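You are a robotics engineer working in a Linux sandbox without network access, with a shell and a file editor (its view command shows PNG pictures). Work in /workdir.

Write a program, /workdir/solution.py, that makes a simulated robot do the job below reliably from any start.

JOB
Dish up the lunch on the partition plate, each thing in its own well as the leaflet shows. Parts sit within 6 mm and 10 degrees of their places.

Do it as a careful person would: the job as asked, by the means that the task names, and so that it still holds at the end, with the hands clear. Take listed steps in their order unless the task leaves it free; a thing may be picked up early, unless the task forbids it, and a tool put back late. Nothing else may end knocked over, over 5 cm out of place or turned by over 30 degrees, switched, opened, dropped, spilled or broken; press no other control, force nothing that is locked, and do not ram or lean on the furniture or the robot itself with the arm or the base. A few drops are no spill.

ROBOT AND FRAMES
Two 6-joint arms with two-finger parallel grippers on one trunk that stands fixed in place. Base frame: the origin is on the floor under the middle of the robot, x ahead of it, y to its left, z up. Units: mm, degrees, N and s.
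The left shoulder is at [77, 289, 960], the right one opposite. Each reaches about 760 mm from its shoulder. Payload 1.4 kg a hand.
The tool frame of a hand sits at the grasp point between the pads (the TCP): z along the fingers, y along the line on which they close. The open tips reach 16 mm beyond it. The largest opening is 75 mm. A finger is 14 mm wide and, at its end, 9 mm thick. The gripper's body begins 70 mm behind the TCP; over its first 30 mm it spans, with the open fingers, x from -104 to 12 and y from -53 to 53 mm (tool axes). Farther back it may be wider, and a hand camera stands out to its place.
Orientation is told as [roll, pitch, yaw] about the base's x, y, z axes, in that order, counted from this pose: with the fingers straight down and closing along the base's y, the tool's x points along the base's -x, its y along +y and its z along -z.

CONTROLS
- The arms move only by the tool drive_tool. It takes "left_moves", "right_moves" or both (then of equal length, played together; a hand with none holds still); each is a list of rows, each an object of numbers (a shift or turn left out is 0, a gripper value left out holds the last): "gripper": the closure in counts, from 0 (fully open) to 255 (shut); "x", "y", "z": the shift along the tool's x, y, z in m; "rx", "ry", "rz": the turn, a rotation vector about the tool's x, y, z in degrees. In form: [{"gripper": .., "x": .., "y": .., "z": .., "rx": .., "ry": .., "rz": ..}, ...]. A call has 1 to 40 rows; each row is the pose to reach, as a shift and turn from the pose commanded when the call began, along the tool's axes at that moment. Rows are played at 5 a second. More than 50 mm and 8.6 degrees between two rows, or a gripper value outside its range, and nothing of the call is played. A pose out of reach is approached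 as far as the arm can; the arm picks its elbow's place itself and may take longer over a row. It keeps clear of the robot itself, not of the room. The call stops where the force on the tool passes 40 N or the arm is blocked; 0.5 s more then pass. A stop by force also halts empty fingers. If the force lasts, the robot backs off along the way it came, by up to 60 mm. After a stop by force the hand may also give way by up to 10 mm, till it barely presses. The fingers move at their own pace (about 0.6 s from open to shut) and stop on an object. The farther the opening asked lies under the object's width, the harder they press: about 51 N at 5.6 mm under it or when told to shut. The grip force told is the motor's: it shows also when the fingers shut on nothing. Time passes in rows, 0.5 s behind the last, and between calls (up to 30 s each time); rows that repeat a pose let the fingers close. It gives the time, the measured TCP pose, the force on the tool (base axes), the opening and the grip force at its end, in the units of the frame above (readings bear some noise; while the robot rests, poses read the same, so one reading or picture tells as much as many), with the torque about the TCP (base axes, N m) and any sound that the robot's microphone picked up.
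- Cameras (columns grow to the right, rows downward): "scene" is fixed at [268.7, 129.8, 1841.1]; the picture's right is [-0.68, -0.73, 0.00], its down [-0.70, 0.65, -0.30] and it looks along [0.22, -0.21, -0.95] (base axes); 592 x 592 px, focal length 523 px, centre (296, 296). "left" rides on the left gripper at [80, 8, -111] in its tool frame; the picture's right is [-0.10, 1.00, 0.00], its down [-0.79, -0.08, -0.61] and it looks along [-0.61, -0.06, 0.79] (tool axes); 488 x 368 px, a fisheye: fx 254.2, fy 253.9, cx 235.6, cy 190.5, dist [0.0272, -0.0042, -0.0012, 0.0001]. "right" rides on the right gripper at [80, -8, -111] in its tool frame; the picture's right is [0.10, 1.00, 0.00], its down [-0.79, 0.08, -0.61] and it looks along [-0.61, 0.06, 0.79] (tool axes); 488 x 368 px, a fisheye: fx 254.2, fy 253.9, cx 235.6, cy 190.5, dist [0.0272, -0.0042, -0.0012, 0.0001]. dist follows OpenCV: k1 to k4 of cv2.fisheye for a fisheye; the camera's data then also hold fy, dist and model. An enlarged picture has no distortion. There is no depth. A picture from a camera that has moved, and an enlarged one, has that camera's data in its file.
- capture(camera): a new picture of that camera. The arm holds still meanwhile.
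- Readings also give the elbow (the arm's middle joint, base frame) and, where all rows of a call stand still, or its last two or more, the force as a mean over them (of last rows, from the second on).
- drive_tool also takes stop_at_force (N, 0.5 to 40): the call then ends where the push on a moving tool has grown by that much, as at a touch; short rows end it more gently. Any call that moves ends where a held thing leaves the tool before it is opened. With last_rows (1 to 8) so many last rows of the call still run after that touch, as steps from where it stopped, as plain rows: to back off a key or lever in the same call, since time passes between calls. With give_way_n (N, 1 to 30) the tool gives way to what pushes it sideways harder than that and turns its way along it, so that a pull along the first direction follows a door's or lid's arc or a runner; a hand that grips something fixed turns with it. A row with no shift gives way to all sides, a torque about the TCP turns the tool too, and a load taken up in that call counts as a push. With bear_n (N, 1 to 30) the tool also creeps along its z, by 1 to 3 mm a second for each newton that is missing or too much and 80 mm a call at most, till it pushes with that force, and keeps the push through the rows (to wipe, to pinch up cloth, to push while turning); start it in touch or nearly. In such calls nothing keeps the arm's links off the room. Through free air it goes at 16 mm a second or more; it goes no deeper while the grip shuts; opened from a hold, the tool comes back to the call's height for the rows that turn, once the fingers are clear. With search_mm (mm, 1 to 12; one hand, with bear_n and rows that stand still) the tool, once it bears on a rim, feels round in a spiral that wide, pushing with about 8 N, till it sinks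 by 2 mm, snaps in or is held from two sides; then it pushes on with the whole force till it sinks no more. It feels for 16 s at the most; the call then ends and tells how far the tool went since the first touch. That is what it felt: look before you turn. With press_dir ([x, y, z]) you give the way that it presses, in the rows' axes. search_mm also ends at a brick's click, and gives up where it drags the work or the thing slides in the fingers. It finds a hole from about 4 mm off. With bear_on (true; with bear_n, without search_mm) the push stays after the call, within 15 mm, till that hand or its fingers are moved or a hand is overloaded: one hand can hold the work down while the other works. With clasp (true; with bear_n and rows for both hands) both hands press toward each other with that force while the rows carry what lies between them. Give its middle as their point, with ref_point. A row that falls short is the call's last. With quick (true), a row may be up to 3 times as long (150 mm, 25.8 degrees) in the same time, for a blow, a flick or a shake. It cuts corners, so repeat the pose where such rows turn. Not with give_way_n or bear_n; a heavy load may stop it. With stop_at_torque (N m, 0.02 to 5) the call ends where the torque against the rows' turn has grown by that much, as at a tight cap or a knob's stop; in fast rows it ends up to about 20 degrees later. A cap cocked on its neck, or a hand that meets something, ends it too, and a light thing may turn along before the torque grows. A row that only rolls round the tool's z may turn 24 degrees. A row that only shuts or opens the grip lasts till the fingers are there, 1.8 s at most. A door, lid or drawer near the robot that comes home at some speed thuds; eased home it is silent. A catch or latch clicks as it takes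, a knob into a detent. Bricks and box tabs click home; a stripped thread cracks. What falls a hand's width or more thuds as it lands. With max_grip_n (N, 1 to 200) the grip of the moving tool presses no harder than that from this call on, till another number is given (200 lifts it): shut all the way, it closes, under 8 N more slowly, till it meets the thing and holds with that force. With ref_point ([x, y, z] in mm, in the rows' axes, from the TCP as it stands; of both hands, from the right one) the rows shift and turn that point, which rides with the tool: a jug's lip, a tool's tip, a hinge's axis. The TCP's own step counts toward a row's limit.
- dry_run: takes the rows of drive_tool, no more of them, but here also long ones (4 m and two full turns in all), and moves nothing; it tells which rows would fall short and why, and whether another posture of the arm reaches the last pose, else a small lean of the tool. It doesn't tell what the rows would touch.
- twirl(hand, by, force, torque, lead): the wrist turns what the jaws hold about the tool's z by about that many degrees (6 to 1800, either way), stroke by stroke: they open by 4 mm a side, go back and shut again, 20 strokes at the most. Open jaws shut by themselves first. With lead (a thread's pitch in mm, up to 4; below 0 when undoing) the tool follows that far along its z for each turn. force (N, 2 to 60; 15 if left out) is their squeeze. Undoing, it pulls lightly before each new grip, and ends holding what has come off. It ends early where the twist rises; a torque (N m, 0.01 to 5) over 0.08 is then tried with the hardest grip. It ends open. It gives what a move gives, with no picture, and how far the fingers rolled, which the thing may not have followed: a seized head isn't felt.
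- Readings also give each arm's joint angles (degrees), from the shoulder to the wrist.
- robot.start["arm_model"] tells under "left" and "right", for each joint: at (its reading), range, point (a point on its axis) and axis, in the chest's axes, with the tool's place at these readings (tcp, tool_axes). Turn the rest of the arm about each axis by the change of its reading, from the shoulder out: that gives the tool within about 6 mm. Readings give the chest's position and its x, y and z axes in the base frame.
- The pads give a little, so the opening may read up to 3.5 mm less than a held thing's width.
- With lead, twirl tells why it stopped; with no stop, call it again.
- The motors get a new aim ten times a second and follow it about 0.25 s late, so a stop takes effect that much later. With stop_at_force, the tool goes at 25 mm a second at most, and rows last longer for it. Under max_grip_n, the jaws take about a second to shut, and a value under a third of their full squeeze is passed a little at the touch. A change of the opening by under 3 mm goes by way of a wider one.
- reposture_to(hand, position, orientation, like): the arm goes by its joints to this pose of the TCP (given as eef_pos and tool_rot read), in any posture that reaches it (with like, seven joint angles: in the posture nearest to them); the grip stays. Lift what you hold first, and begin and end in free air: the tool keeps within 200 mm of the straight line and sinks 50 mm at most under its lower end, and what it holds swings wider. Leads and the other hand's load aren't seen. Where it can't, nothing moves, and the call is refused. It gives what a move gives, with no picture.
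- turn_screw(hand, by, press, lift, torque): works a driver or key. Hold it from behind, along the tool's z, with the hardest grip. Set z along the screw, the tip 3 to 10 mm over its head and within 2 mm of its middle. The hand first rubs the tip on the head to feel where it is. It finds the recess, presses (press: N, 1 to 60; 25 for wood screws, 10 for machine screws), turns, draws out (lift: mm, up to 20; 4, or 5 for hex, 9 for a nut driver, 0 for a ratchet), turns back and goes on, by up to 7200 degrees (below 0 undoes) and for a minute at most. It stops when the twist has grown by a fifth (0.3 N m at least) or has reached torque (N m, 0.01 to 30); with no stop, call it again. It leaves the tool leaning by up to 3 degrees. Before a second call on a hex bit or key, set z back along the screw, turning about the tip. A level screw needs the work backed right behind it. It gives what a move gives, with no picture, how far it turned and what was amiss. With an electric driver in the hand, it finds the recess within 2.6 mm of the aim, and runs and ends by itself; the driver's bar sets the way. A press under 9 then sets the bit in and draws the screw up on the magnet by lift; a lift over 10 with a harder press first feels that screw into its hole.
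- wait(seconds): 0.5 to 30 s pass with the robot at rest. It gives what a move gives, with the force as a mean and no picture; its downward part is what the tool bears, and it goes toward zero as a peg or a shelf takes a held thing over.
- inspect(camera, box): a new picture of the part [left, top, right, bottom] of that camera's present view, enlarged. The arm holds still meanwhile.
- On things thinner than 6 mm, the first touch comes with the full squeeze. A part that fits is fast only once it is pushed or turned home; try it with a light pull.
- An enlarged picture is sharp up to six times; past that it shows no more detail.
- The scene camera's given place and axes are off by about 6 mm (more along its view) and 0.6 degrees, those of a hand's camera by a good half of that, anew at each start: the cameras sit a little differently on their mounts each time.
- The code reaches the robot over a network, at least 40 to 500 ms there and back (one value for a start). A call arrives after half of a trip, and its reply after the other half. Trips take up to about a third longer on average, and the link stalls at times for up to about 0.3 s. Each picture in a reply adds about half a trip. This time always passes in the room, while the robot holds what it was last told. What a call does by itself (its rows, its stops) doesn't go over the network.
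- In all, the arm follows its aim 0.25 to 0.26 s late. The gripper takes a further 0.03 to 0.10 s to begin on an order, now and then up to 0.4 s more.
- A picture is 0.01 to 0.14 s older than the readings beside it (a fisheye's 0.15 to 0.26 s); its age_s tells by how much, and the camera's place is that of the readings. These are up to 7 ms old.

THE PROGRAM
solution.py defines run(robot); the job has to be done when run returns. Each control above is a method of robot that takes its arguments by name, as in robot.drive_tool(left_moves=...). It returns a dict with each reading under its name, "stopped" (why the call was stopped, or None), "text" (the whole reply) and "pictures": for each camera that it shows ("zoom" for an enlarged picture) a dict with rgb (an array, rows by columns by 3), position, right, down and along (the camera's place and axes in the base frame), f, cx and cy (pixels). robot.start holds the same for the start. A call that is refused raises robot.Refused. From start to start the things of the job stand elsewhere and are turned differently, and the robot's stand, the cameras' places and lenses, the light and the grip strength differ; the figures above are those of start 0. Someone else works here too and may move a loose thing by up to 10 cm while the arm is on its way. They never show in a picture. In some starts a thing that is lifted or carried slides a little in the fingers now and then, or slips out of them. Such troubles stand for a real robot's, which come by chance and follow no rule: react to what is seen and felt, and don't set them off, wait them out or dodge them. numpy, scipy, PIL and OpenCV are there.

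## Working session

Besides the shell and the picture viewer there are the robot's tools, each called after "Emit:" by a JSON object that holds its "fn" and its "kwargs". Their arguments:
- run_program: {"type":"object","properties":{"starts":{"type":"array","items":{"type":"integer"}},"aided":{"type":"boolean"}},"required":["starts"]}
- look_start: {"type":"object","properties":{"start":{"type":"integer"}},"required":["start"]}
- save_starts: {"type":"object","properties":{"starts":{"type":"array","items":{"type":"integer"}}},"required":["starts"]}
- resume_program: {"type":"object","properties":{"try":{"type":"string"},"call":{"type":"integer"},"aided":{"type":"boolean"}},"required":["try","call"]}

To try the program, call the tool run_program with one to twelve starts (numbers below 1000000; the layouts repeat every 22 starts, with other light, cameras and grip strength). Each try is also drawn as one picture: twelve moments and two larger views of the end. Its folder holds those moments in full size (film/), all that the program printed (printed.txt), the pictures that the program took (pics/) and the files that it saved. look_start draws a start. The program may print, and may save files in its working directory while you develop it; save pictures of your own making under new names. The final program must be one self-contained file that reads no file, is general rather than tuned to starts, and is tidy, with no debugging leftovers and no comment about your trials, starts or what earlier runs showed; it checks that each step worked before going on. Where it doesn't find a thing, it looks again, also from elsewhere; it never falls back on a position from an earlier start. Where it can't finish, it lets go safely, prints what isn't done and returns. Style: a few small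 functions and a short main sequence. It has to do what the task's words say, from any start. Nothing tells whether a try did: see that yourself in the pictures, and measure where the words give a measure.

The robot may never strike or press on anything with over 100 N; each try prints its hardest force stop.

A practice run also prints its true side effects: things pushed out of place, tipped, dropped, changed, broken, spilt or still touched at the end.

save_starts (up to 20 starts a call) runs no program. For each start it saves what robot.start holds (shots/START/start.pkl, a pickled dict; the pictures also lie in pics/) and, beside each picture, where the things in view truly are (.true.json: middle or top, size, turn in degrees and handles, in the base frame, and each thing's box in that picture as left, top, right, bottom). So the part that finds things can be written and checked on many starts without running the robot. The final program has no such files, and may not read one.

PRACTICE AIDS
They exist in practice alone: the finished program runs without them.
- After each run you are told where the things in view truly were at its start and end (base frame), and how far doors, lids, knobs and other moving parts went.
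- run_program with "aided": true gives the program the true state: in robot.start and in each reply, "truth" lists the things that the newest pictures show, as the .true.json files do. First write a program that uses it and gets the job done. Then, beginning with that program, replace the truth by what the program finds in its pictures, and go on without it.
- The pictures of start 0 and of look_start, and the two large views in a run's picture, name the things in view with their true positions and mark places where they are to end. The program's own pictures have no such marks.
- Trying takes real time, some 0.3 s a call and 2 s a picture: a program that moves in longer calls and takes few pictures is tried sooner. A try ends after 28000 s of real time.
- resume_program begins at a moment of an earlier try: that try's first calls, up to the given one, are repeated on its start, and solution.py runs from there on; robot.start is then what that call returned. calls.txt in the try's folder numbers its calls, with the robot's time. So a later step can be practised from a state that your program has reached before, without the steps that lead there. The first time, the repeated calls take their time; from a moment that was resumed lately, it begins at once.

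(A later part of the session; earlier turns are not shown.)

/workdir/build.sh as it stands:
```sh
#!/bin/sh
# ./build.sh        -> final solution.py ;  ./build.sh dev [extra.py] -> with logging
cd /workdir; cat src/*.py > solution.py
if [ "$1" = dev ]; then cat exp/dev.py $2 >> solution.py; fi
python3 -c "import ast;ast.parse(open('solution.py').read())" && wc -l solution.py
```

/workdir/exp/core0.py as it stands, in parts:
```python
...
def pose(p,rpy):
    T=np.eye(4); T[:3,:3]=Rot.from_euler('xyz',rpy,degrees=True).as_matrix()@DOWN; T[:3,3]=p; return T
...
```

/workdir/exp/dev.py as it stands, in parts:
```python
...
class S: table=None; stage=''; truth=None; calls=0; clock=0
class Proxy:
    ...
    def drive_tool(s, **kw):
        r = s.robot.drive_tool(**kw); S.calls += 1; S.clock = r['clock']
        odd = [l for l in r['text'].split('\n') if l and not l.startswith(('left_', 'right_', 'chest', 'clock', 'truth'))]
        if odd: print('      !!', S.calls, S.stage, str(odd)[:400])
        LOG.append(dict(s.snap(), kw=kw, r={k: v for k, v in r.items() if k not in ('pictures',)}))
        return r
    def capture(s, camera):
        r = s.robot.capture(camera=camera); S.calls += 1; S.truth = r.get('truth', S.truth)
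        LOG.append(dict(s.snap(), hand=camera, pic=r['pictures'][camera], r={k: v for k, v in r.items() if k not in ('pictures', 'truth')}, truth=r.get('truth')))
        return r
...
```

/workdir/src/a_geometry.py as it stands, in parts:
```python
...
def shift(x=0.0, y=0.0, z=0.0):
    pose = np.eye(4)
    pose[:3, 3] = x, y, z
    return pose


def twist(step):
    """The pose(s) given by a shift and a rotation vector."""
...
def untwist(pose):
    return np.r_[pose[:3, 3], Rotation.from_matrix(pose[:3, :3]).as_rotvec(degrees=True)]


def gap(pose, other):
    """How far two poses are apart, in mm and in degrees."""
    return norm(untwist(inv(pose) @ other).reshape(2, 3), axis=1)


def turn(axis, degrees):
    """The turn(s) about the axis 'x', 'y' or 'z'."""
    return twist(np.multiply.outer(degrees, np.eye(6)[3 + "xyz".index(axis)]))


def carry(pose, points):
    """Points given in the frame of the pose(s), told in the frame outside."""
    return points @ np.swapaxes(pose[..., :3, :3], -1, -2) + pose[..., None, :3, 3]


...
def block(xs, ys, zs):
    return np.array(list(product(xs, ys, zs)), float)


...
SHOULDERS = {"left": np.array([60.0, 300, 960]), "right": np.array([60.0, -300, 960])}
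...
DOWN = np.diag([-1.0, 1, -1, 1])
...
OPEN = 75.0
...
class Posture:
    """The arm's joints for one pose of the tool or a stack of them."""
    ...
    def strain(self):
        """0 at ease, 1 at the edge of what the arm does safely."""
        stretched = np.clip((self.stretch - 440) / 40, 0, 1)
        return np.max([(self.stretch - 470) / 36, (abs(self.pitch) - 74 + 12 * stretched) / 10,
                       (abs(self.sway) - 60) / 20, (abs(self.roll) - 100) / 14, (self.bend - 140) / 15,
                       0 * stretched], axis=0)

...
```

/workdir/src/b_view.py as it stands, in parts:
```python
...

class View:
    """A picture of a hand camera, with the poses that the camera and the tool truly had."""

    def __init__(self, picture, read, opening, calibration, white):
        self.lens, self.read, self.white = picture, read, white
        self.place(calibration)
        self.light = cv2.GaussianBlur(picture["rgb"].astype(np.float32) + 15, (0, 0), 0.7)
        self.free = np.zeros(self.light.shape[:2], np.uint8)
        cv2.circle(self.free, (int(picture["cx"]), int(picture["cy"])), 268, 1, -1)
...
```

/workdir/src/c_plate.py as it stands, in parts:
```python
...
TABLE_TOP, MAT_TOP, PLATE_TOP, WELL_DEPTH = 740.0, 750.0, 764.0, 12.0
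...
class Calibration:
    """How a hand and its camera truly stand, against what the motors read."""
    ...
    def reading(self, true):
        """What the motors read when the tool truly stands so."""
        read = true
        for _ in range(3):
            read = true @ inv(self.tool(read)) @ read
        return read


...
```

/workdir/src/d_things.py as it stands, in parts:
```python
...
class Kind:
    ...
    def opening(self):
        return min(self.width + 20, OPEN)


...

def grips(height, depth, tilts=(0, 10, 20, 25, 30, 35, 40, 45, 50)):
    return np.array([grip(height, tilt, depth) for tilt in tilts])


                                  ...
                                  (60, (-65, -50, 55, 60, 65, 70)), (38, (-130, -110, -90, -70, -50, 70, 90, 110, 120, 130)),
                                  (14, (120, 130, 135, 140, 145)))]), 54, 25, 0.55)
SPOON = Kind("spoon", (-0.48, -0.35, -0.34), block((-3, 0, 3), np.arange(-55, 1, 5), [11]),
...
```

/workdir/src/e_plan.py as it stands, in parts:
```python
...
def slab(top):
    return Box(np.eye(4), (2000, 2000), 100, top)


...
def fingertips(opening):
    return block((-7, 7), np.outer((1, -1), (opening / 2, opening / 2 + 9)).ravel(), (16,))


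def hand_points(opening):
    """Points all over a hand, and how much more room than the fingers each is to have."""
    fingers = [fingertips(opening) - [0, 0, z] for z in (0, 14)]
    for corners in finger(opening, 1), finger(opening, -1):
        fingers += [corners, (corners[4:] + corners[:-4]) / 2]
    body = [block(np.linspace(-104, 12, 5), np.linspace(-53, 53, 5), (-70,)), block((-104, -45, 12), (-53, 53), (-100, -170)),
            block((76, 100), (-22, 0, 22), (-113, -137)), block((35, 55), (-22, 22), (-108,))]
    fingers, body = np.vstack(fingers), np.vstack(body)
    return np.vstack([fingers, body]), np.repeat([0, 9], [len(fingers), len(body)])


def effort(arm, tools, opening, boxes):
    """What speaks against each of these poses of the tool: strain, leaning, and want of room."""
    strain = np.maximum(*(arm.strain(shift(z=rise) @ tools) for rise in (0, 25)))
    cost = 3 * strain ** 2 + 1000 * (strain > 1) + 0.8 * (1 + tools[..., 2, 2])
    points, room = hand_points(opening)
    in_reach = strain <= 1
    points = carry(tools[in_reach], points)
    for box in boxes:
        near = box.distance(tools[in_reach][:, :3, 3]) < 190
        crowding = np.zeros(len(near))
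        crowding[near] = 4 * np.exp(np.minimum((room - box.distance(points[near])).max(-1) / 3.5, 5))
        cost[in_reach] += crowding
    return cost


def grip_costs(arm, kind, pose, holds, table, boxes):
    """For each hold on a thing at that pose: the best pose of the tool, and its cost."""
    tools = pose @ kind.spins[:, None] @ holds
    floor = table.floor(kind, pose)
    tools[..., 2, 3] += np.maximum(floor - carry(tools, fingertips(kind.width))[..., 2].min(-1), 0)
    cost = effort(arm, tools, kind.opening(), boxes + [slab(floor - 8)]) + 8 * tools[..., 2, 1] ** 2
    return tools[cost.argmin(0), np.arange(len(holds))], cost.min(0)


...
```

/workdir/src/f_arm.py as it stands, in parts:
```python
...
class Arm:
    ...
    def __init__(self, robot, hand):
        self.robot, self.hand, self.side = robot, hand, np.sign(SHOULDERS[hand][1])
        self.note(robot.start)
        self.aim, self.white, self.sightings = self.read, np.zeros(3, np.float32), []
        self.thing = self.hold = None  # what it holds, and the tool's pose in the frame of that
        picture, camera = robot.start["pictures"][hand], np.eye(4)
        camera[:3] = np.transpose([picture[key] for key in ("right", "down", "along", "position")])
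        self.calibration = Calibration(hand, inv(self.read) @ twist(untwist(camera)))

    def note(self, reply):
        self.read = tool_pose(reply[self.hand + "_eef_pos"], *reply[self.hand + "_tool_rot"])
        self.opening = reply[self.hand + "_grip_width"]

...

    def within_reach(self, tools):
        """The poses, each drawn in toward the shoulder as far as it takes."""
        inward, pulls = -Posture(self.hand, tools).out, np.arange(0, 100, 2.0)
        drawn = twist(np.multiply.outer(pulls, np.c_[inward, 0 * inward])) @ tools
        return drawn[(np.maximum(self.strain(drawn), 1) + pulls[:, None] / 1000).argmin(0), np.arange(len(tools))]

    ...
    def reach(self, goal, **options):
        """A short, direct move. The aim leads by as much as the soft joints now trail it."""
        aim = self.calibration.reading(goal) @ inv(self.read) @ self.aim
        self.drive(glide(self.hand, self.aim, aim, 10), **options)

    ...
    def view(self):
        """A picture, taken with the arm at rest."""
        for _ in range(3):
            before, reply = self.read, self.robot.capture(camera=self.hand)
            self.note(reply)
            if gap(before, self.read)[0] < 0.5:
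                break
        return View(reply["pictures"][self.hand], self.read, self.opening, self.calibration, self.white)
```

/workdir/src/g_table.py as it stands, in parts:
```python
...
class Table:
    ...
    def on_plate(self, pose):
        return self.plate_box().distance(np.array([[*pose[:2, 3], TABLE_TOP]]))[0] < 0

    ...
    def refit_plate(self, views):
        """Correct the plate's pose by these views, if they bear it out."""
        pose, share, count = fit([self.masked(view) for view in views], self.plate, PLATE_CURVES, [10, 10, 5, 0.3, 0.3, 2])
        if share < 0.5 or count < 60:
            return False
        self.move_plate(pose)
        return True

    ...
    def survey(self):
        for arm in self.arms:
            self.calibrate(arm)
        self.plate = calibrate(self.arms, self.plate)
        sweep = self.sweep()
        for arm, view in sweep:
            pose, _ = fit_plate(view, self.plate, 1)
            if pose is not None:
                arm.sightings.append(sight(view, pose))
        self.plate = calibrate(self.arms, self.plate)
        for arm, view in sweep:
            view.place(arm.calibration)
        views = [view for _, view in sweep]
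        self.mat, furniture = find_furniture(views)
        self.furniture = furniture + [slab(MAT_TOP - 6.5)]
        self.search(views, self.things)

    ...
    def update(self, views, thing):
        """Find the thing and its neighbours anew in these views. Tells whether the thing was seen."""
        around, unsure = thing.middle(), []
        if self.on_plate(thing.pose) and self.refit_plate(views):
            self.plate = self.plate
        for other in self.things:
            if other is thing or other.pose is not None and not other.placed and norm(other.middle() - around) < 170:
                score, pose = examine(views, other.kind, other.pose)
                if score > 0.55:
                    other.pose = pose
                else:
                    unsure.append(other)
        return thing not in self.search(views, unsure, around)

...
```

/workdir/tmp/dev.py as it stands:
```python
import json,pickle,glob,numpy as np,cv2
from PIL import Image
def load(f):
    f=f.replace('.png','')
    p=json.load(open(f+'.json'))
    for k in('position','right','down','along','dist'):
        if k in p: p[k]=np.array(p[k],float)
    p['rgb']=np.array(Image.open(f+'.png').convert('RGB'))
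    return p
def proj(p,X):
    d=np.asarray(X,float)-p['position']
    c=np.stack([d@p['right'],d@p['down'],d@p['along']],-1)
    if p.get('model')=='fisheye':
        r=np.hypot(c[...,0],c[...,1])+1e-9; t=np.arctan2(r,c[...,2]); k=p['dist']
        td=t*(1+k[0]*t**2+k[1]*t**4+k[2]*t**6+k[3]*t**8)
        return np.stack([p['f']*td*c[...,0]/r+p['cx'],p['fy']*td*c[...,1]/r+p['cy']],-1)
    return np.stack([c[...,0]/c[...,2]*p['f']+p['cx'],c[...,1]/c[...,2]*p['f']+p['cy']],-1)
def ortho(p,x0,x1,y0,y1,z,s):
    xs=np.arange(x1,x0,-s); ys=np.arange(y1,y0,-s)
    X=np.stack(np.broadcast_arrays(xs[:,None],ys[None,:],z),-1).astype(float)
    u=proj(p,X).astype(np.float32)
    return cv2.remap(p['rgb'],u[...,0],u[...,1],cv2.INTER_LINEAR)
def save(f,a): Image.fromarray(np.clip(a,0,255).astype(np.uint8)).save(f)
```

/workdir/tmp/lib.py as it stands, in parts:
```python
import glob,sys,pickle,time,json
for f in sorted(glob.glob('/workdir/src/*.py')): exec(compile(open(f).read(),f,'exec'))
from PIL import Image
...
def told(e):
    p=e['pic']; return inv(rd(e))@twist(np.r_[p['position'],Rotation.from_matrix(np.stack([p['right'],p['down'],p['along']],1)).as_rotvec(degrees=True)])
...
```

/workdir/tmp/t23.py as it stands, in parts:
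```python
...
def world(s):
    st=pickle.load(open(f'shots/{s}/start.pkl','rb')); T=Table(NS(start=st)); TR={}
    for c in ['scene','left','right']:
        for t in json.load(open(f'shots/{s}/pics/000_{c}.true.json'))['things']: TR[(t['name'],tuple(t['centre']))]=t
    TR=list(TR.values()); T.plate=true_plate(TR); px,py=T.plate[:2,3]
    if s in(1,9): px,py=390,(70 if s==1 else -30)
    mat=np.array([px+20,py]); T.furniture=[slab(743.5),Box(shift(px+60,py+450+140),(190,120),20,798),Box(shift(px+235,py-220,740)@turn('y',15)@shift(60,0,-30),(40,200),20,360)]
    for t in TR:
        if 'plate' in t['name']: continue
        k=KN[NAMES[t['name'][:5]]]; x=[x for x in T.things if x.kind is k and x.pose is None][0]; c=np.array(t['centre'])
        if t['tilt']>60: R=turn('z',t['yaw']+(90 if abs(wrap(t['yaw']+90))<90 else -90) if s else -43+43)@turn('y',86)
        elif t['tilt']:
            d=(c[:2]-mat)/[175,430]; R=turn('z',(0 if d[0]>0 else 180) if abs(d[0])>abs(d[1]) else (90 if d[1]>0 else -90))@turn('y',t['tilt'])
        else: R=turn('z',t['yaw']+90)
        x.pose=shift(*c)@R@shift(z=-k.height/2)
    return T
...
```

View /workdir/tmp/a.png

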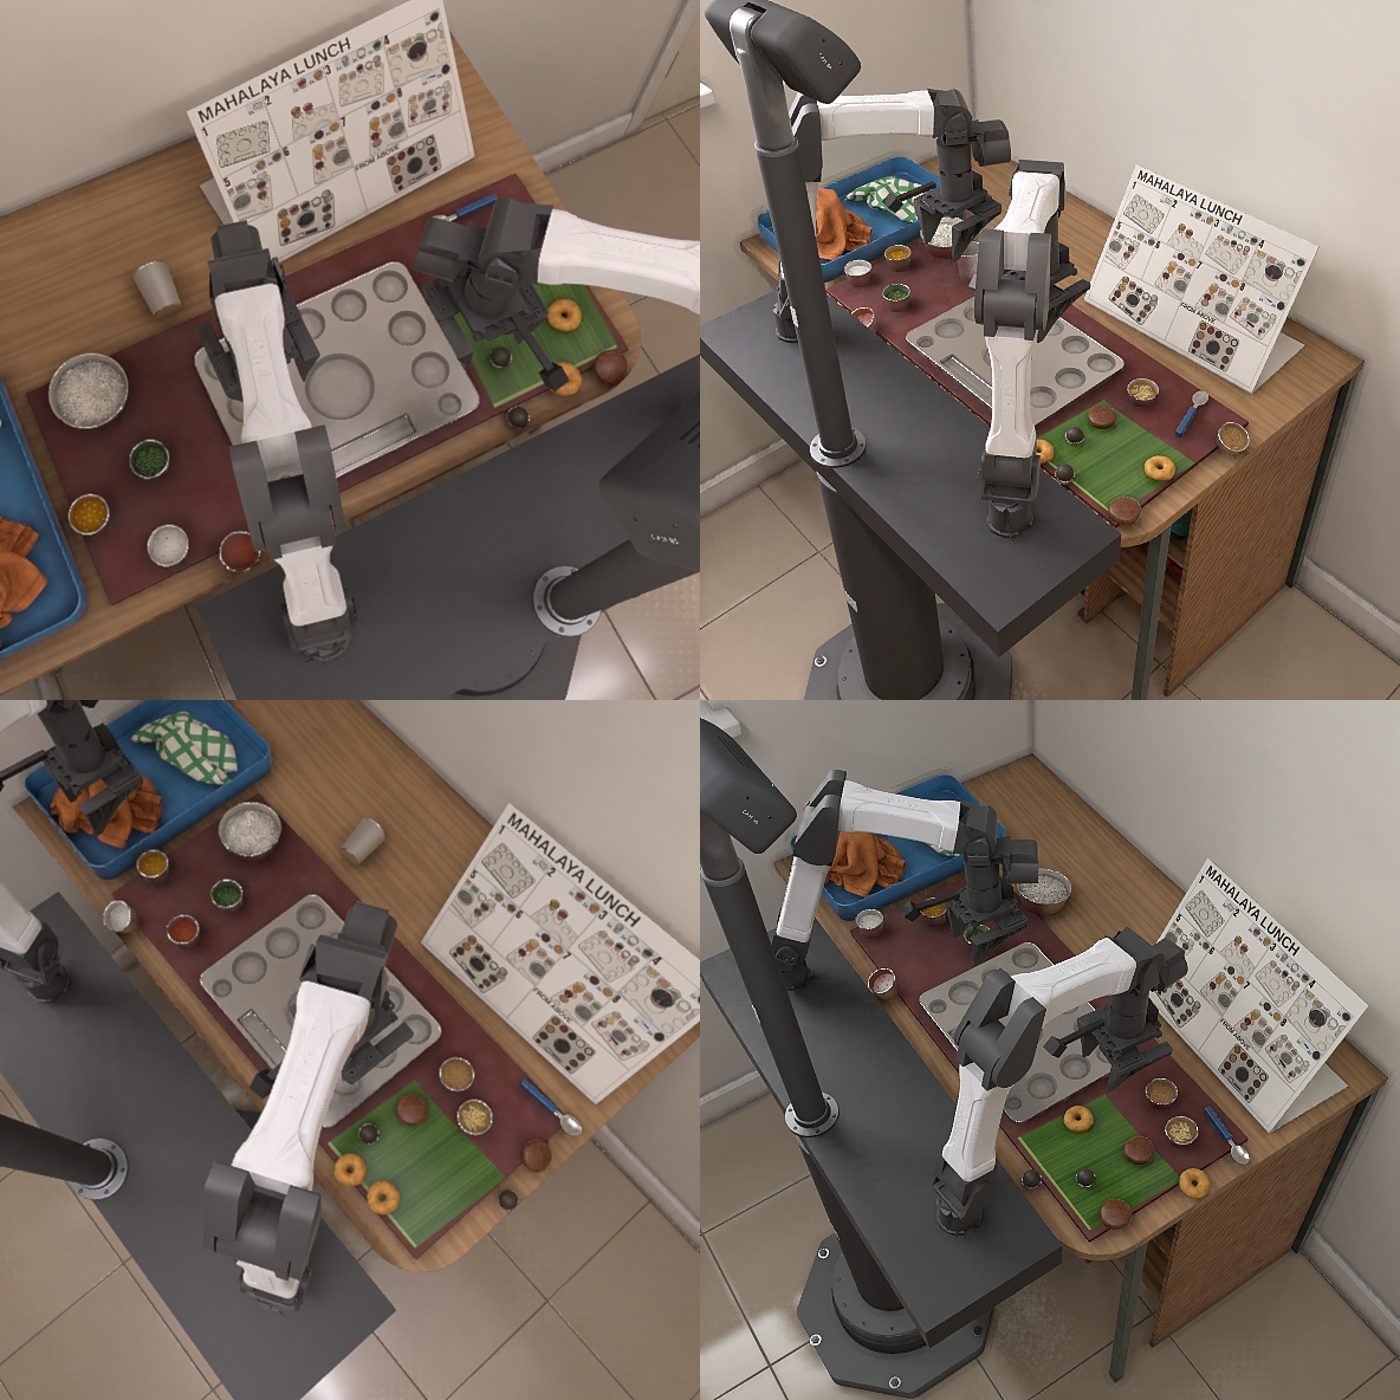

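```bash
cd /workdir; grep -v '^$' runs/010_start0/printed.txt | cut -c1-170 | head -70
```

```text
r 0 460 [43.9 67.8 68.3] [-0.8  0.1 -1.2] [0.5 0.7 0. ] [-0.1  0.1 -0.3] [-1.3, -0.6, -0.2]
r 0 480 [50.3 56.5 73.2] [ 3.3  0.8 -2.4] [ 4.5  1.2 -1.4] [-0.2  0.5 -1.5] [-1.3, 0.6, -0.5]
r 0 495 [56.  46.1 78. ] [34.   9.4 -5.1] [35.6  9.5 -3.6] [-0.4  0.6 -9.3] [-2.5, -0.2, -1.4]
r 0 505 [60.6 37.3 82.1] [63.9 16.7 -1.7] [72.9 19.3 -1. ] [ -0.3   0.3 -18. ] [-5.9, -1.3, -3.9]
r 10 460 [43.4 67.8 58.8] [2.9 0.8 1.8] [1.3 0.3 0.5] [ 0.3 -0.7  0.4] [0.8, -0.3, 1.0]
r 10 480 [49.8 56.5 63.7] [-0.1  0.4 -1.7] [1.  0.1 0.2] [-0.1  0.1 -0.3] [-1.0, -0.5, 0.4]
r 10 495 [55.5 46.1 68.4] [1.9 0.2 0.8] [ 1.1  0.4 -0.3] [-0.2  0.4 -0.6] [-1.5, -0.8, -0.5]
r 10 505 [60.1 37.4 72.5] [32.2  8.9  3.1] [34.5  9.6  3.5] [-0.3  0.3 -8.6] [-3.8, -1.3, -2.1]
   !! ["right joints allow a turn about the tool's z of: [120.0, -120.0]", 'stops so far: 1, the hardest at 40 N', 'stopped in row 1 (right hand): the force on the tool p
r 10 512 [64.7 28.5 76.8] [ 33.9   8.4 -24.4] [ 30.    7.4 -26. ] [ -1.8   9.8 -15.1] [2.4, 0.5, 0.1]
   !! ["right joints allow a turn about the tool's z of: [120.0, -120.0]", 'stops so far: 2, the hardest at 40 N', 'stopped in row 5 (right hand): the arm was blocked; th
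r 20 460 [43.9 67.6 48.4] [4.8 0.9 5.2] [4.8 0.9 5.4] [-0.7  0.4 -1.3] [-1.7, -1.0, -0.3]
r 20 480 [50.  56.9 53.1] [3.5 0.6 4.7] [4.1 0.8 5.5] [-0.8  0.4 -1.2] [0.0, -0.7, 0.1]
r 20 495 [55.6 46.5 57.8] [6.9 1.1 8. ] [5.6 0.8 7.3] [-0.9  0.5 -1.4] [-2.2, -1.1, -0.2]
r 20 505 [60.7 36.9 62.3] [6.9 0.8 8.5] [5.4 0.4 7.5] [-1.1  0.9 -1.6] [-2.0, -0.6, -0.3]
   !! ["right joints allow a turn about the tool's z of: [120.0, -120.0]", 'stops so far: 3, the hardest at 40 N', 'stopped in row 1 (right hand): the force on the tool p
r 20 512 [65.4 27.8 66.8] [-13.4  -4.  -28.2] [-14.9  -4.7 -25.8] [-3.6 12.5 -6. ] [2.3, 0.8, -0.5]
   !! ["right joints allow a turn about the tool's z of: [120.0, -120.0]", 'stops so far: 4, the hardest at 40 N', 'stopped in row 5 (right hand): the arm was blocked; th
r 35 460 [46.3 67.7 30.9] [5.4 1.  7.8] [4.4 0.5 7.9] [-0.7  0.3 -1.2] [-0.9, -0.2, -0.7]
r 35 480 [52.4 56.9 35.8] [2.8 1.2 6.5] [4.6 1.4 8.4] [-0.8  0.1 -1.2] [-1.2, -0.4, -0.3]
r 35 495 [58.  46.4 40.6] [ 6.1  0.8 11.7] [5.3 0.9 8.9] [-0.5 -0.3 -0.9] [-1.7, -0.3, -0.2]
r 35 505 [62.6 37.6 44.8] [ 6.8  1.5 11.1] [4.9 1.  7.2] [-0.5 -0.1 -1.1] [-3.3, -0.9, -1.5]
   !! ["right joints allow a turn about the tool's z of: [120.0, -120.0]", 'stops so far: 5, the hardest at 40 N', 'stopped in row 1 (right hand): the force on the tool p
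r 35 512 [68. 27. 50.] [-23.8  -6.2 -40. ] [-20.3  -4.9 -30.9] [-3.3 12.  -4.2] [2.5, 0.0, 0.3]
   !! ["right joints allow a turn about the tool's z of: [120.0, -120.0]", 'stops so far: 6, the hardest at 40 N', 'stopped in row 7 (right hand): the arm was blocked; th
r 50 460 [50.9 67.3 11.7] [ 2.2 -0.1  5.4] [3.  0.1 7.3] [-0.5 -0.  -0.7] [-1.1, -0.3, -0.5]
r 50 480 [56.6 56.7 16.6] [3.  1.  6.8] [3.4 1.2 8.4] [-0.5  0.1 -0.9] [-1.8, -0.9, 0.1]
r 50 495 [61.9 46.7 21.4] [ 4.   1.1 11.1] [ 3.6  0.9 10.6] [-0.9  0.3 -1.1] [-3.0, -1.2, -0.8]
r 50 505 [66.9 36.9 26.2] [ 5.   1.5 11.6] [ -5.5  -1.4 -11.4] [-0.4  2.6 -0.8] [-33.1, -9.2, -5.2]
   !! ["right joints allow a turn about the tool's z of: [120.0, -120.0]", 'stops so far: 7, the hardest at 40 N', 'stopped in row 1 (right hand): the force on the tool p
r 50 512 [71.8 27.3 30.9] [-15.2  -3.4 -21.8] [-15.7  -4.2 -19.6] [-4.7 12.  -4.7] [3.1, 0.9, 0.1]
   !! ["right joints allow a turn about the tool's z of: [120.0, -120.0]", 'stops so far: 8, the hardest at 40 N', 'stopped in row 8 (right hand): the arm was blocked; th
l 0 460 [43.9 67.8 68.3] [-0.1 -0.5  0.2] [ 0.3 -0.6  0.4] [-0.5  0.7 -0.7] [-1.0, -0.2, 0.0]
l 0 480 [50.3 56.5 73.2] [-0.3  0.2  1.1] [ 0.5 -0.   0.3] [-0.6  0.9 -0.8] [-0.4, 1.0, 0.4]
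l 0 495 [56.  46.1 78. ] [ 0.1 -0.2 -0.3] [ 0.1 -0.2 -0.1] [-0.7  1.1 -1. ] [-0.2, -1.2, -0.5]
l 0 505 [60.6 37.3 82.1] [0.5 0.1 0.8] [ 0.7 -0.   0.9] [-1.   1.6 -1.2] [-0.6, 0.2, 0.5]
l 10 460 [43.4 67.8 58.8] [ 0.4 -0.4  0.3] [ 0.6 -0.3  0.6] [ 0.1 -0.3  0.1] [-0.4, 0.5, -0.8]
l 10 480 [49.8 56.5 63.7] [ 0.6 -0.5  0.6] [ 0.7 -0.5  0.8] [ 0.  -0.2  0. ] [0.4, 0.6, -0.8]
l 10 495 [55.5 46.1 68.4] [ 0.6 -0.3  0.4] [ 0.8 -0.2  0.6] [ 0.  -0.1 -0.1] [-1.0, 0.3, 0.4]
l 10 505 [60.1 37.4 72.5] [ 0.7 -0.4  0.6] [-0.3 -0.1 -1.1] [0.1 0.  0.1] [1.0, -0.4, 0.4]
l 10 512 [64.7 28.5 76.8] [ 0.6  0.1 -1. ] [ 1.  -0.1  0.4] [ 0.2 -0.4  0.1] [-2.2, 0.9, -0.2]
l 20 460 [43.9 67.6 48.4] [ 0.3 -0.7  0.3] [ 0.5 -0.8  0.5] [ 0.3 -0.6  0.4] [-1.6, 1.0, 0.4]
l 20 480 [50.  56.9 53.1] [ 1.  -0.6  1.4] [ 1.2 -0.6  1.6] [ 0.2 -0.7  0.3] [-1.6, 0.0, -0.9]
l 20 495 [55.6 46.5 57.8] [ 0.7 -0.9  0.7] [ 0.9 -1.   1. ] [ 0.1 -0.2 -0. ] [-2.0, 0.4, 0.0]
l 20 505 [60.7 36.9 62.3] [ 0.8 -0.1  0.2] [ 1.1 -0.1  0.7] [ 0.2 -0.4  0.1] [-1.9, 0.8, 0.4]
l 20 512 [65.4 27.8 66.8] [2.4 0.1 1.1] [1.6 0.2 0.6] [ 0.6 -1.3  0.5] [-1.5, 0.9, -0.1]
l 35 460 [46.3 67.7 30.9] [ 0.1 -0.4  0.5] [-0.5 -0.5 -0.5] [ 0.1 -0.  -0. ] [-0.4, -0.1, 0.7]
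l 35 480 [52.4 56.9 35.8] [-0.3 -0.2 -0.1] [-0.2 -0.2  0.2] [-0.2  0.2 -0.3] [-1.3, 0.3, -0.2]
l 35 495 [58.  46.4 40.6] [0.4 0.1 0.7] [0.6 0.1 1.2] [-0.1  0.  -0.2] [-1.2, -0.5, 1.0]
l 35 505 [62.6 37.6 44.8] [ 0.5 -0.   0.8] [ 0.8 -0.1  1.5] [-0.2  0.2 -0.3] [-1.9, 0.3, -0.2]
l 35 512 [68. 27. 50.] [ 1.  -0.9 -0.1] [ 0.7 -0.9  0.8] [-0.1  0.2 -0.5] [-2.1, -0.4, -0.7]
l 50 460 [50.9 67.3 11.7] [-0.6  0.1  2. ] [-0.2 -0.1  1.4] [-0.3  0.5 -0.4] [-1.5, 1.5, -0.1]
l 50 480 [56.6 56.7 16.6] [-0.7 -0.1  1.7] [-0.6 -0.2  2. ] [-0.6  0.9 -0.6] [-0.7, -0.1, -0.3]
l 50 495 [61.9 46.7 21.4] [-0.3 -0.4  2.4] [-0.2 -0.4  2.6] [-0.5  0.6 -0.5] [-0.7, 0.1, 0.1]
l 50 505 [66.9 36.9 26.2] [-0.2  0.1  1.1] [-0.  -0.   1.5] [-0.5  0.9 -0.7] [-1.1, 0.4, -0.8]
l 50 512 [71.8 27.3 30.9] [-0.2 -0.1 -0.7] [ 0.2 -0.1  1.1] [-0.6  1.2 -0.9] [-2.6, -0.1, -0.8]
```

```bash
cd /workdir; cat > tmp/t24.py <<'E'
import sys; sys.argv=sys.argv[:1]
exec(open('tmp/t23.py').read())
T=world(0); x=T.things[4]; arm=T.arms[0]
for yaw in (-20,-5,10,25):
  x.pose=shift(784,233,766)@turn('z',yaw)@turn('y',86)@shift(z=-37)
  for h,back in ((14,6),(12,8),(10,9)):
    out=[]
    for t in (125,130,135,138,141,145):
        hold=shift(z=h)@turn('y',-t)@DOWN@shift(z=-back)
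        tools=x.pose@x.kind.spins@hold; k=np.argmin(abs(tools[:,2,1])+tools[:,2,2]); tool=tools[k]
        P=Posture('left',arm.calibration.reading(np.array([tool,shift(z=25)@tool]))); pts,room=hand_points(75); z=carry(tool,pts)[:,2]
        out.append('%d: %s cam %.0f'%(t,P.stretch.round(),z[room>0].min()))
    print(yaw,h,back,' | '.join(out))
x=T.things[12]; T=world(17); x=T.things[12]
for roll in (0,10,20,30,40):
    tools=x.pose@shift(z=8)@turn('y',np.array([roll,-roll]))[:,None]@shift(z=-8)@x.kind.grips; print(roll,T.arms[1].strain(tools).min(0))
E
OMP_NUM_THREADS=1 python3 tmp/t24.py; python3 - <<'E'
import pickle
D=pickle.load(open('/workdir/runs/008_start0/log.pkl','rb'))
print([t for t in D['truth'] if 'tumb' in t['name']])
E
```

```text
-20 14 6 125: [569. 570.] cam 794 | 130: [550. 552.] cam 781 | 135: [533. 534.] cam 767 | 138: [524. 524.] cam 759 | 141: [515. 515.] cam 751 | 145: [504. 503.] cam 740
-20 12 8 125: [566. 567.] cam 795 | 130: [547. 548.] cam 782 | 135: [530. 531.] cam 768 | 138: [520. 520.] cam 760 | 141: [512. 511.] cam 752 | 145: [501. 500.] cam 741
-20 10 9 125: [563. 565.] cam 796 | 130: [545. 546.] cam 782 | 135: [527. 528.] cam 769 | 138: [518. 518.] cam 760 | 141: [509. 509.] cam 752 | 145: [498. 497.] cam 741
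-5 14 6 125: [564. 565.] cam 794 | 130: [545. 546.] cam 781 | 135: [527. 528.] cam 767 | 138: [517. 517.] cam 759 | 141: [509. 508.] cam 751 | 145: [497. 497.] cam 740
-5 12 8 125: [561. 562.] cam 795 | 130: [542. 543.] cam 782 | 135: [524. 524.] cam 768 | 138: [514. 514.] cam 760 | 141: [505. 505.] cam 752 | 145: [494. 493.] cam 741
-5 10 9 125: [558. 560.] cam 796 | 130: [539. 540.] cam 782 | 135: [521. 522.] cam 769 | 138: [511. 512.] cam 760 | 141: [502. 502.] cam 752 | 145: [491. 490.] cam 741
10 14 6 125: [569. 571.] cam 794 | 130: [551. 552.] cam 781 | 135: [534. 534.] cam 767 | 138: [524. 524.] cam 759 | 141: [515. 515.] cam 751 | 145: [505. 504.] cam 740
10 12 8 125: [566. 568.] cam 795 | 130: [548. 549.] cam 782 | 135: [530. 531.] cam 768 | 138: [521. 521.] cam 760 | 141: [512. 512.] cam 752 | 145: [501. 500.] cam 741
10 10 9 125: [564. 565.] cam 796 | 130: [545. 546.] cam 782 | 135: [528. 528.] cam 769 | 138: [518. 518.] cam 760 | 141: [509. 509.] cam 752 | 145: [499. 498.] cam 741
25 14 6 125: [585. 586.] cam 794 | 130: [568. 570.] cam 781 | 135: [553. 554.] cam 767 | 138: [544. 544.] cam 759 | 141: [536. 536.] cam 751 | 145: [526. 525.] cam 740
25 12 8 125: [582. 584.] cam 795 | 130: [566. 567.] cam 782 | 135: [550. 551.] cam 768 | 138: [541. 542.] cam 760 | 141: [533. 533.] cam 752 | 145: [523. 522.] cam 741
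25 10 9 125: [580. 582.] cam 796 | 130: [563. 565.] cam 782 | 135: [548. 549.] cam 769 | 138: [539. 539.] cam 760 | 141: [531. 531.] cam 752 | 145: [520. 520.] cam 741
0 [3.53 3.51 3.64 3.94 4.04 3.72 3.54 3.5 ]
10 [2.39 2.29 2.4  2.75 2.94 2.52 2.29 2.27]
20 [1.27 1.1  1.18 1.57 1.85 1.34 1.07 1.08]
30 [0.25 0.   0.03 0.46 0.84 0.25 0.   0.  ]
40 [0.   0.   0.   0.09 0.   0.   0.   0.  ]
[{'name': 'small tumbler', 'centre': [784.0, 233.0, 766.0], 'size': [58.0, 57.0, 75.0], 'yaw': -43.0, 'tilt': 85, 'foot_top_z': [731.0, 800.0]}]
```

```bash
cd /workdir; cat > tmp/ed.py <<'E'
def sub(f,a,b):
    f=[p for p in __import__('glob').glob('/workdir/src/*.py') if p.split('/')[-1].startswith(f)][0] if len(f)==1 else f
    s=open(f).read(); assert s.count(a)==1,(f,a,s.count(a)); open(f,'w').write(s.replace(a,b))
E
python3 - <<'E'
exec(open('tmp/ed.py').read())
sub('d','min(self.width + 20, OPEN)','self.width + 16')
sub('d','tilts=(0, 10, 20, 25, 30, 35, 40, 45, 50)','tilts=(-25, -12, 0, 10, 20, 25, 30, 35, 40, 45, 50)')
sub('d','''                                  (14, (120, 130, 135, 140, 145)))]), 54, 25, 0.55)''','''                                  (16, (120, 130, 135)))]
                              + [shift(z=11) @ turn("y", -np.arange(132, 145, 3)) @ DOWN @ shift(-2.5, 0, -10.5)]), 53, 25, 0.55)''')
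sub('e','''for rise in (0, 25)))
    cost = 3 * strain ** 2 + 1000 * (strain > 1) + 0.8 * (1 + tools[..., 2, 2])
    points, room = hand_points(opening)
    in_reach = strain <= 1
''','''for rise in (0, 40)))
    in_reach = strain <= 1.15
    cost = 3 * strain ** 2 + 100 * np.maximum(strain - 1, 0) + 1000 * ~in_reach + 0.8 * (1 + tools[..., 2, 2])
    points, room = hand_points(opening)
''')
sub('e','''    tools[..., 2, 3] += np.maximum(floor - carry(tools, fingertips(kind.width))[..., 2].min(-1), 0)
    cost = effort(arm, tools, kind.opening(), boxes + [slab(floor - 8)]) + 8 * tools[..., 2, 1] ** 2
''','''    lift = np.maximum(floor - carry(tools, fingertips(kind.opening()))[..., 2].min(-1), 0)
    tools[..., 2, 3] += lift
    cost = (effort(arm, tools, kind.opening(), boxes + [slab(floor - 8)])
            + 8 * tools[..., 2, 1] ** 2 + (lift - lift.min()) ** 2 / 4)
''')
sub('e','block((76, 100), (-22, 0, 22), (-113, -137)),','carry(shift(88, 0, -123) @ turn("y", -38), block((-12, 12), (-22, 0, 22), (-13, 13))),\n           ')
sub('f','''    def within_reach(self, tools):''','''    def within_reach(self, tools, limit=1.0):''')
sub('f','np.maximum(self.strain(drawn), 1)','np.maximum(self.strain(drawn), limit)')
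sub('f','aim = self.calibration.reading(goal) @','aim = self.calibration.reading(self.within_reach(goal[None], 1.2)[0]) @')
sub('g','''        self.furniture = furniture + [slab(MAT_TOP - 6.5)]''','''        self.furniture = furniture + [slab(TABLE_TOP)]''')
sub('g','''        if self.on_plate(thing.pose) and self.refit_plate(views):
            self.plate = self.plate
''','''        if self.on_plate(thing.pose):
            self.refit_plate(views)
''')
sub('tmp/t23.py','slab(743.5)','slab(740)')
E
export OMP_NUM_THREADS=1; python3 tmp/t23.py 0 1 2 3 4 5 6 7 8 9 > tmp/o1.txt & python3 tmp/t23.py 10 11 12 13 14 15 16 17 18 19 > tmp/o2.txt; wait; cat tmp/o1.txt tmp/o2.txt; ./build.sh dev
```

```text
0 5s curd  l[  0   0 -93]0>[   0    0 -100]0 r[  0 -50   0]0>[  0 -50  50]1
    tumbl l[  0 -55   0]10>[  0 -55 -90]3 r[  0  31 -90]1>[  0 -55  50]0
1 2s 
2 5s tumbl l[  0 -34  -6]3>[  0 -34 -75]1 r[  0  26 -75]0>[  0 -60 -50]0
    vadai r[0 6 0]0>[  0  25 130]1 l[  0 -10 -30]0>[  0 -10   0]1
3 5s tumbl l[-12 -33  17]3>[   0  -34 -120]0 l[   0   31 -120]0>[  0 -55 -50]0
    vadai r[0 7 0]0>[  0  25 130]1 l[  0   0 -30]0>[ 0  0 10]1
4 3s vadai r[  0   0 -80]0>[  0   0 120]1 l[  0 -10 -30]0>[  0 -10   0]1
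5 6s tumbl l[  0 -34  21]1>[   0  -34 -105]1 l[   0   31 -105]0>[  0 -55 -50]0
    jagge r[0 8 0]0>[  0  25 -40]1 l[  0   0 -40]0>[0 0 0]1
6 5s tumbl l[-12 -33   9]2>[   0  -34 -120]0 r[  0 -51  60]1>[  0  35 -90]0
7 2s 
8 3s 
9 3s sesam r[ 0  0 24]0>[ 0  0 28]0 l[   0  -30 -132]0>[  0 -30 -62]1
10 5s tumbl FAIL
    vadai r[  0   0 -63]0>[  0   0 120]1 l[  0 -10 -30]0>[  0 -10   0]1
11 3s vadai r[0 1 0]0>[  0  25 -40]1 l[  0   0 -40]0>[ 0  0 10]1
    sesam r[  0 -35  88]4>[  0 -35 130]4
12 3s vadai r[0 4 0]0>[  0  25 -40]1 l[  0   0 -30]0>[ 0  0 10]1
13 2s 
14 2s 
15 2s 
16 2s 
17 2s spoon FAIL
18 5s tumbl l[  0 -34  -2]2>[   0  -34 -105]1 l[   0   26 -105]0>[  0 -60 -50]0
    vadai r[ 0  2 90]0>[  0  25 130]1 l[  0   0 -30]0>[ 0  0 10]1
19 5s tumbl l[  0 -34  12]1>[   0  -34 -105]1 r[  0 -51  75]1>[  0  35 -90]0
1298 solution.py
```

Emit:
{"fn": "run_program", "kwargs": {"starts": [8], "aided": true}}

```text
start 8: the program ran to its end; ended at 4 s after 3 calls; force stops 0; side effects: none; picture: runs/011_start8/film.png
truly, at the start (base frame, mm): partition plate middle [390.0, 20.0, 757.0], turned -90.0 degrees; dal cup middle [380.0, 390.0, 769.0], turned -90.0 degrees; rasam cup middle [238.0, 279.0, 769.0], turned -164.0 degrees; greens cup middle [388.0, 306.0, 769.0], turned 60.0 degrees; curd cup middle [284.0, 422.0, 769.0], turned 156.0 degrees; small tumbler middle [544.0, 250.0, 787.0], turned 163.0 degrees; rice bowl middle [558.0, 384.0, 771.0], turned -105.0 degrees; spice powder cup middle [485.0, -230.0, 763.0], turned -90.0 degrees; cashew cup middle [479.0, -427.0, 759.0], turned 23.0 degrees; vadai middle [320.0, -215.0, 759.0], turned -2.0 degrees; jaggery cake middle [249.0, -387.0, 758.0], turned 169.0 degrees; sesame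 ball middle [319.0, -303.0, 766.0], turned 24.0 degrees; vadai middle [464.0, -324.0, 759.0], turned -47.0 degrees; jaggery cake middle [345.0, -390.0, 758.0], turned 29.0 degrees; sesame ball middle [401.0, -242.0, 766.0], turned -99.0 degrees; blue-handled spoon middle [565.0, -253.0, 757.0], turned -81.0 degrees
truly, at the end (base frame, mm): partition plate middle [390.0, 20.0, 757.0], turned -90.0 degrees; dal cup middle [380.0, 390.0, 769.0], turned -90.0 degrees; rasam cup middle [238.0, 279.0, 769.0], turned -164.0 degrees; greens cup middle [388.0, 306.0, 769.0], turned 60.0 degrees; curd cup middle [284.0, 422.0, 769.0], turned 156.0 degrees; small tumbler middle [544.0, 250.0, 787.0], turned 163.0 degrees; rice bowl middle [558.0, 384.0, 771.0], turned -105.0 degrees; spice powder cup middle [485.0, -230.0, 763.0], turned -90.0 degrees; cashew cup middle [479.0, -427.0, 759.0], turned 23.0 degrees; vadai middle [320.0, -215.0, 759.0], turned -2.0 degrees; jaggery cake middle [249.0, -387.0, 758.0], turned 169.0 degrees; sesame ball middle [319.0, -303.0, 766.0], turned 24.0 degrees; vadai middle [464.0, -324.0, 759.0], turned -47.0 degrees; jaggery cake middle [345.0, -390.0, 758.0], turned 29.0 degrees; sesame ball middle [401.0, -242.0, 766.0], turned -99.0 degrees; blue-handled spoon middle [565.0, -253.0, 757.0], turned -81.0 degrees
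```

```bash
cd /workdir; grep -v '^$' runs/011_start8/printed.txt | cut -c1-400
```

```text
      !! 1 /survey ["right joints allow a turn about the tool's z of: [150.0, -100.0]"]
      !! 2 /survey ["left joints allow a turn about the tool's z of: [150.0, -90.0]"]
Traceback (most recent call last):
  File "solution.py", line 1292, in run
    try: _run(Proxy(robot))
         ~~~~^^^^^^^^^^^^^^
  File "solution.py", line 1229, in run
    table.survey()
    ~~~~~~~~~~~~^^
  File "solution.py", line 1273, in g
    r = f(*a, **k); after(r, *a); return r
  File "solution.py", line 1074, in survey
    self.calibrate(arm)
    ~~~~~~~~~~~~~~^^^^^
  File "solution.py", line 1054, in calibrate
    view, pose = self.find_plate(arm)
                 ~~~~~~~~~~~~~~~^^^^^
  File "solution.py", line 1046, in find_plate
    view = self.view_from(arm, tool_pose((x, arm.side * y, 930), 0, -10, -arm.side * 10))
  File "solution.py", line 1007, in view_from
    return arm.view()
           ~~~~~~~~^^
  File "solution.py", line 960, in view
    self.note(reply)
    ~~~~~~~~~^^^^^^^
  File "solution.py", line 896, in note
    self.read = tool_pose(reply[self.hand + "_eef_pos"], *reply[self.hand + "_tool_rot"])
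                          ~~~~~^^^^^^^^^^^^^^^^^^^^^^^^
KeyError: 'left_eef_pos'
[3 4s] end, real 3s cpu 1s
```

```bash
cd /workdir; cat > tmp/t25.py <<'E'
exec(open('tmp/lib.py').read())
D=pickle.load(open('runs/011_start8/log.pkl','rb')); e=D['log'][-1]; print(e['r'], {k:v for k,v in e['pic'].items() if k!='rgb'}); print(D['log'][1]['r']['text'])
D=pickle.load(open('runs/008_start7/log.pkl','rb'))
for h in SHOULDERS:
    L=[e for e in D['log'] if e['hand']==h]; M=np.array([untwist(inv(told(L[0]))@told(e)) for e in L]); print(M.mean(0),M.std(0),np.median(abs(M-np.median(M,0)),0)); print(M[:8])
E
python3 tmp/t25.py
```

```text
{'stopped': None, 'text': 'taken', 'taken': ''} {'position': array([ 284.4,   84.7, 1030.6]), 'right': array([0.26, 0.96, 0.01]), 'down': array([ 0.64, -0.18,  0.75]), 'along': array([ 0.72, -0.19, -0.66]), 'f': 254.2, 'cx': 235.6, 'cy': 190.5, 'fy': 253.9, 'dist': array([ 0.03, -0.  , -0.  ,  0.  ]), 'model': 'fisheye', 'age_s': 0.226}
clock: 3.8
left_eef_pos: [381.7, 58.1, 937.5]
left_tool_rot: [-0.6, -10.7, -9.6]
left_contact_force: [-0.9, 0.5, -0.5]
left_torque: [0.01, -0.02, 0.03]
left_grip_width: 75.0
left_grasp_force: 0.1
left_joint angles: [35.9, 29.0, 0.0, 76.9, 64.3, 94.2, 25.9]
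left_elbow: [181.1, 213.1, 1191.7]
right_eef_pos: [253.6, -390.4, 959.2]
right_tool_rot: [-0.1, -0.5, 0.0]
right_contact_force: [0.6, 0.5, 0.3]
right_torque: [-0.03, 0.0, 0.02]
right_grip_width: 74.9
right_grasp_force: 0.1
right_joint angles: [-20.9, -4.1, 0.0, 113.2, 70.4, 89.9, -21.0]
right_elbow: [62.6, -300.9, 1222.1]
left joints allow a turn about the tool's z of: [150.0, -90.0]
chest position: [0.0, -0.0, 960.2]
chest axes: [[1.0, 0.0, 0.0], [0.0, 1.0, 0.0], [0.0, 0.0, 1.0]]
[-0.29  0.33  0.1  -0.01  0.03 -0.03] [0.26 0.37 0.3  0.03 0.03 0.03] [0.19 0.27 0.18 0.03 0.03 0.02]
[[ 0.   -0.    0.   -0.   -0.    0.  ]
 [-0.21  0.22  0.13 -0.02 -0.03 -0.03]
 [-0.32  0.58 -0.38  0.01  0.04 -0.03]
 [-0.22  0.   -0.33 -0.02  0.04 -0.03]
 [-0.31  0.31  0.15  0.03  0.01 -0.01]
 [-0.24  0.13 -0.01 -0.01  0.01 -0.04]
 [-0.49  0.58  0.24  0.02  0.02 -0.05]
 [ 0.12  0.08  0.13 -0.03  0.06  0.04]]
[-0.1  -0.18 -0.14 -0.04  0.    0.01] [0.17 0.19 0.12 0.04 0.03 0.04] [0.1  0.12 0.07 0.03 0.02 0.03]
[[-0.    0.    0.    0.    0.   -0.  ]
 [ 0.16 -0.05 -0.31 -0.04  0.02 -0.  ]
 [-0.05 -0.34 -0.2   0.01  0.04  0.01]
 [-0.2  -0.54 -0.16 -0.08  0.05  0.  ]
 [-0.12 -0.15 -0.09 -0.04  0.03  0.  ]
 [-0.36 -0.09 -0.11 -0.01  0.02  0.04]
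 [-0.14  0.05 -0.37 -0.1   0.04  0.04]
 [-0.07  0.02 -0.11 -0.09 -0.03  0.02]]
```

```bash
cd /workdir; python3 - <<'E'
exec(open('tmp/ed.py').read())
sub('f','''        picture, camera = robot.start["pictures"][hand], np.eye(4)
        camera[:3] = np.transpose([picture[key] for key in ("right", "down", "along", "position")])
        self.calibration = Calibration(hand, inv(self.read) @ twist(untwist(camera)))
''','''        self.calibration = Calibration(hand, inv(self.read) @ told_camera(robot.start["pictures"][hand]))
''')
sub('f','''            before, reply = self.read, self.robot.capture(camera=self.hand)
            self.note(reply)
            if gap(before, self.read)[0] < 0.5:
                break
        return View(reply["pictures"][self.hand], self.read, self.opening, self.calibration, self.white)
''','''            picture = self.robot.capture(camera=self.hand)["pictures"][self.hand]
            before, self.read = self.read, told_camera(picture) @ inv(self.calibration.told_mount)
            if gap(before, self.read)[0] < 1.2:
                break
        return View(picture, self.read, self.opening, self.calibration, self.white)
''')
sub('b','''class View:''','''def told_camera(picture):
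    axes = np.transpose([picture[key] for key in ("right", "down", "along")])
    return twist([*picture["position"], *Rotation.from_matrix(axes).as_rotvec(degrees=True)])


class View:''')
sub('exp/dev.py',"'clock', 'truth'))]","'clock', 'truth', 'left joints', 'right joints', 'stops so far'))]")
sub('exp/dev.py',"r={k: v for k, v in r.items() if k not in ('pictures', 'truth')}, truth","opening={a.hand: a.opening for a in S.table.arms}[camera], truth")
E
./build.sh dev; cat > show.sh <<'E'
#!/bin/sh
grep -v '^$' /workdir/runs/$1*/printed.txt -h | cut -c1-${2:-220}
E
chmod +x show.sh
```

```text
1301 solution.py
```

Emit:
{"fn": "run_program", "kwargs": {"starts": [8], "aided": true}}

```text
start 8: the program ran to its end; ended at 3176 s after 1738 calls; force stops 0; side effects: none; picture: runs/012_start8/film.png
truly, at the start (base frame, mm): partition plate middle [390.0, 20.0, 757.0], turned -90.0 degrees; dal cup middle [380.0, 390.0, 769.0], turned -90.0 degrees; rasam cup middle [238.0, 279.0, 769.0], turned -164.0 degrees; greens cup middle [388.0, 306.0, 769.0], turned 60.0 degrees; curd cup middle [284.0, 422.0, 769.0], turned 156.0 degrees; small tumbler middle [544.0, 250.0, 787.0], turned 163.0 degrees; rice bowl middle [558.0, 384.0, 771.0], turned -105.0 degrees; spice powder cup middle [485.0, -230.0, 763.0], turned -90.0 degrees; cashew cup middle [479.0, -427.0, 759.0], turned 23.0 degrees; vadai middle [320.0, -215.0, 759.0], turned -2.0 degrees; jaggery cake middle [249.0, -387.0, 758.0], turned 169.0 degrees; sesame ball middle [319.0, -303.0, 766.0], turned 24.0 degrees; vadai middle [464.0, -324.0, 759.0], turned -47.0 degrees; jaggery cake middle [345.0, -390.0, 758.0], turned 29.0 degrees; sesame ball middle [401.0, -242.0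, 766.0], turned -99.0 degrees; blue-handled spoon middle [565.0, -253.0, 757.0], turned -81.0 degrees
truly, at the end (base frame, mm): partition plate middle [390.0, 20.0, 757.0], turned -90.0 degrees; dal cup middle [491.0, 162.0, 773.0], turned -56.0 degrees; rasam cup middle [490.0, 91.0, 773.0], turned -16.0 degrees; greens cup middle [489.0, 18.0, 773.0], turned -54.0 degrees; curd cup middle [284.0, 422.0, 769.0], turned 156.0 degrees; small tumbler middle [490.0, -123.0, 791.0], turned 122.0 degrees; rice bowl middle [379.0, 21.0, 775.0], turned -64.0 degrees; spice powder cup middle [417.0, -116.0, 767.0], turned -120.0 degrees; cashew cup middle [341.0, -116.0, 767.0], turned 81.0 degrees; vadai middle [418.0, 155.0, 782.0], turned 39.0 degrees; jaggery cake middle [342.0, 157.0, 762.0], turned -58.0 degrees; sesame ball middle [319.0, -303.0, 766.0], turned 24.0 degrees; vadai middle [415.0, 157.0, 763.0], turned -86.0 degrees; jaggery cake middle [345.0, -390.0, 758.0], turned 28.0 degrees; sesame ball middle [276.0, 156.0, 770.0], turned 3.0 degrees; blue-handled spoon middle [277.0, 20.0, 761.0], turned -90.0 degrees
```

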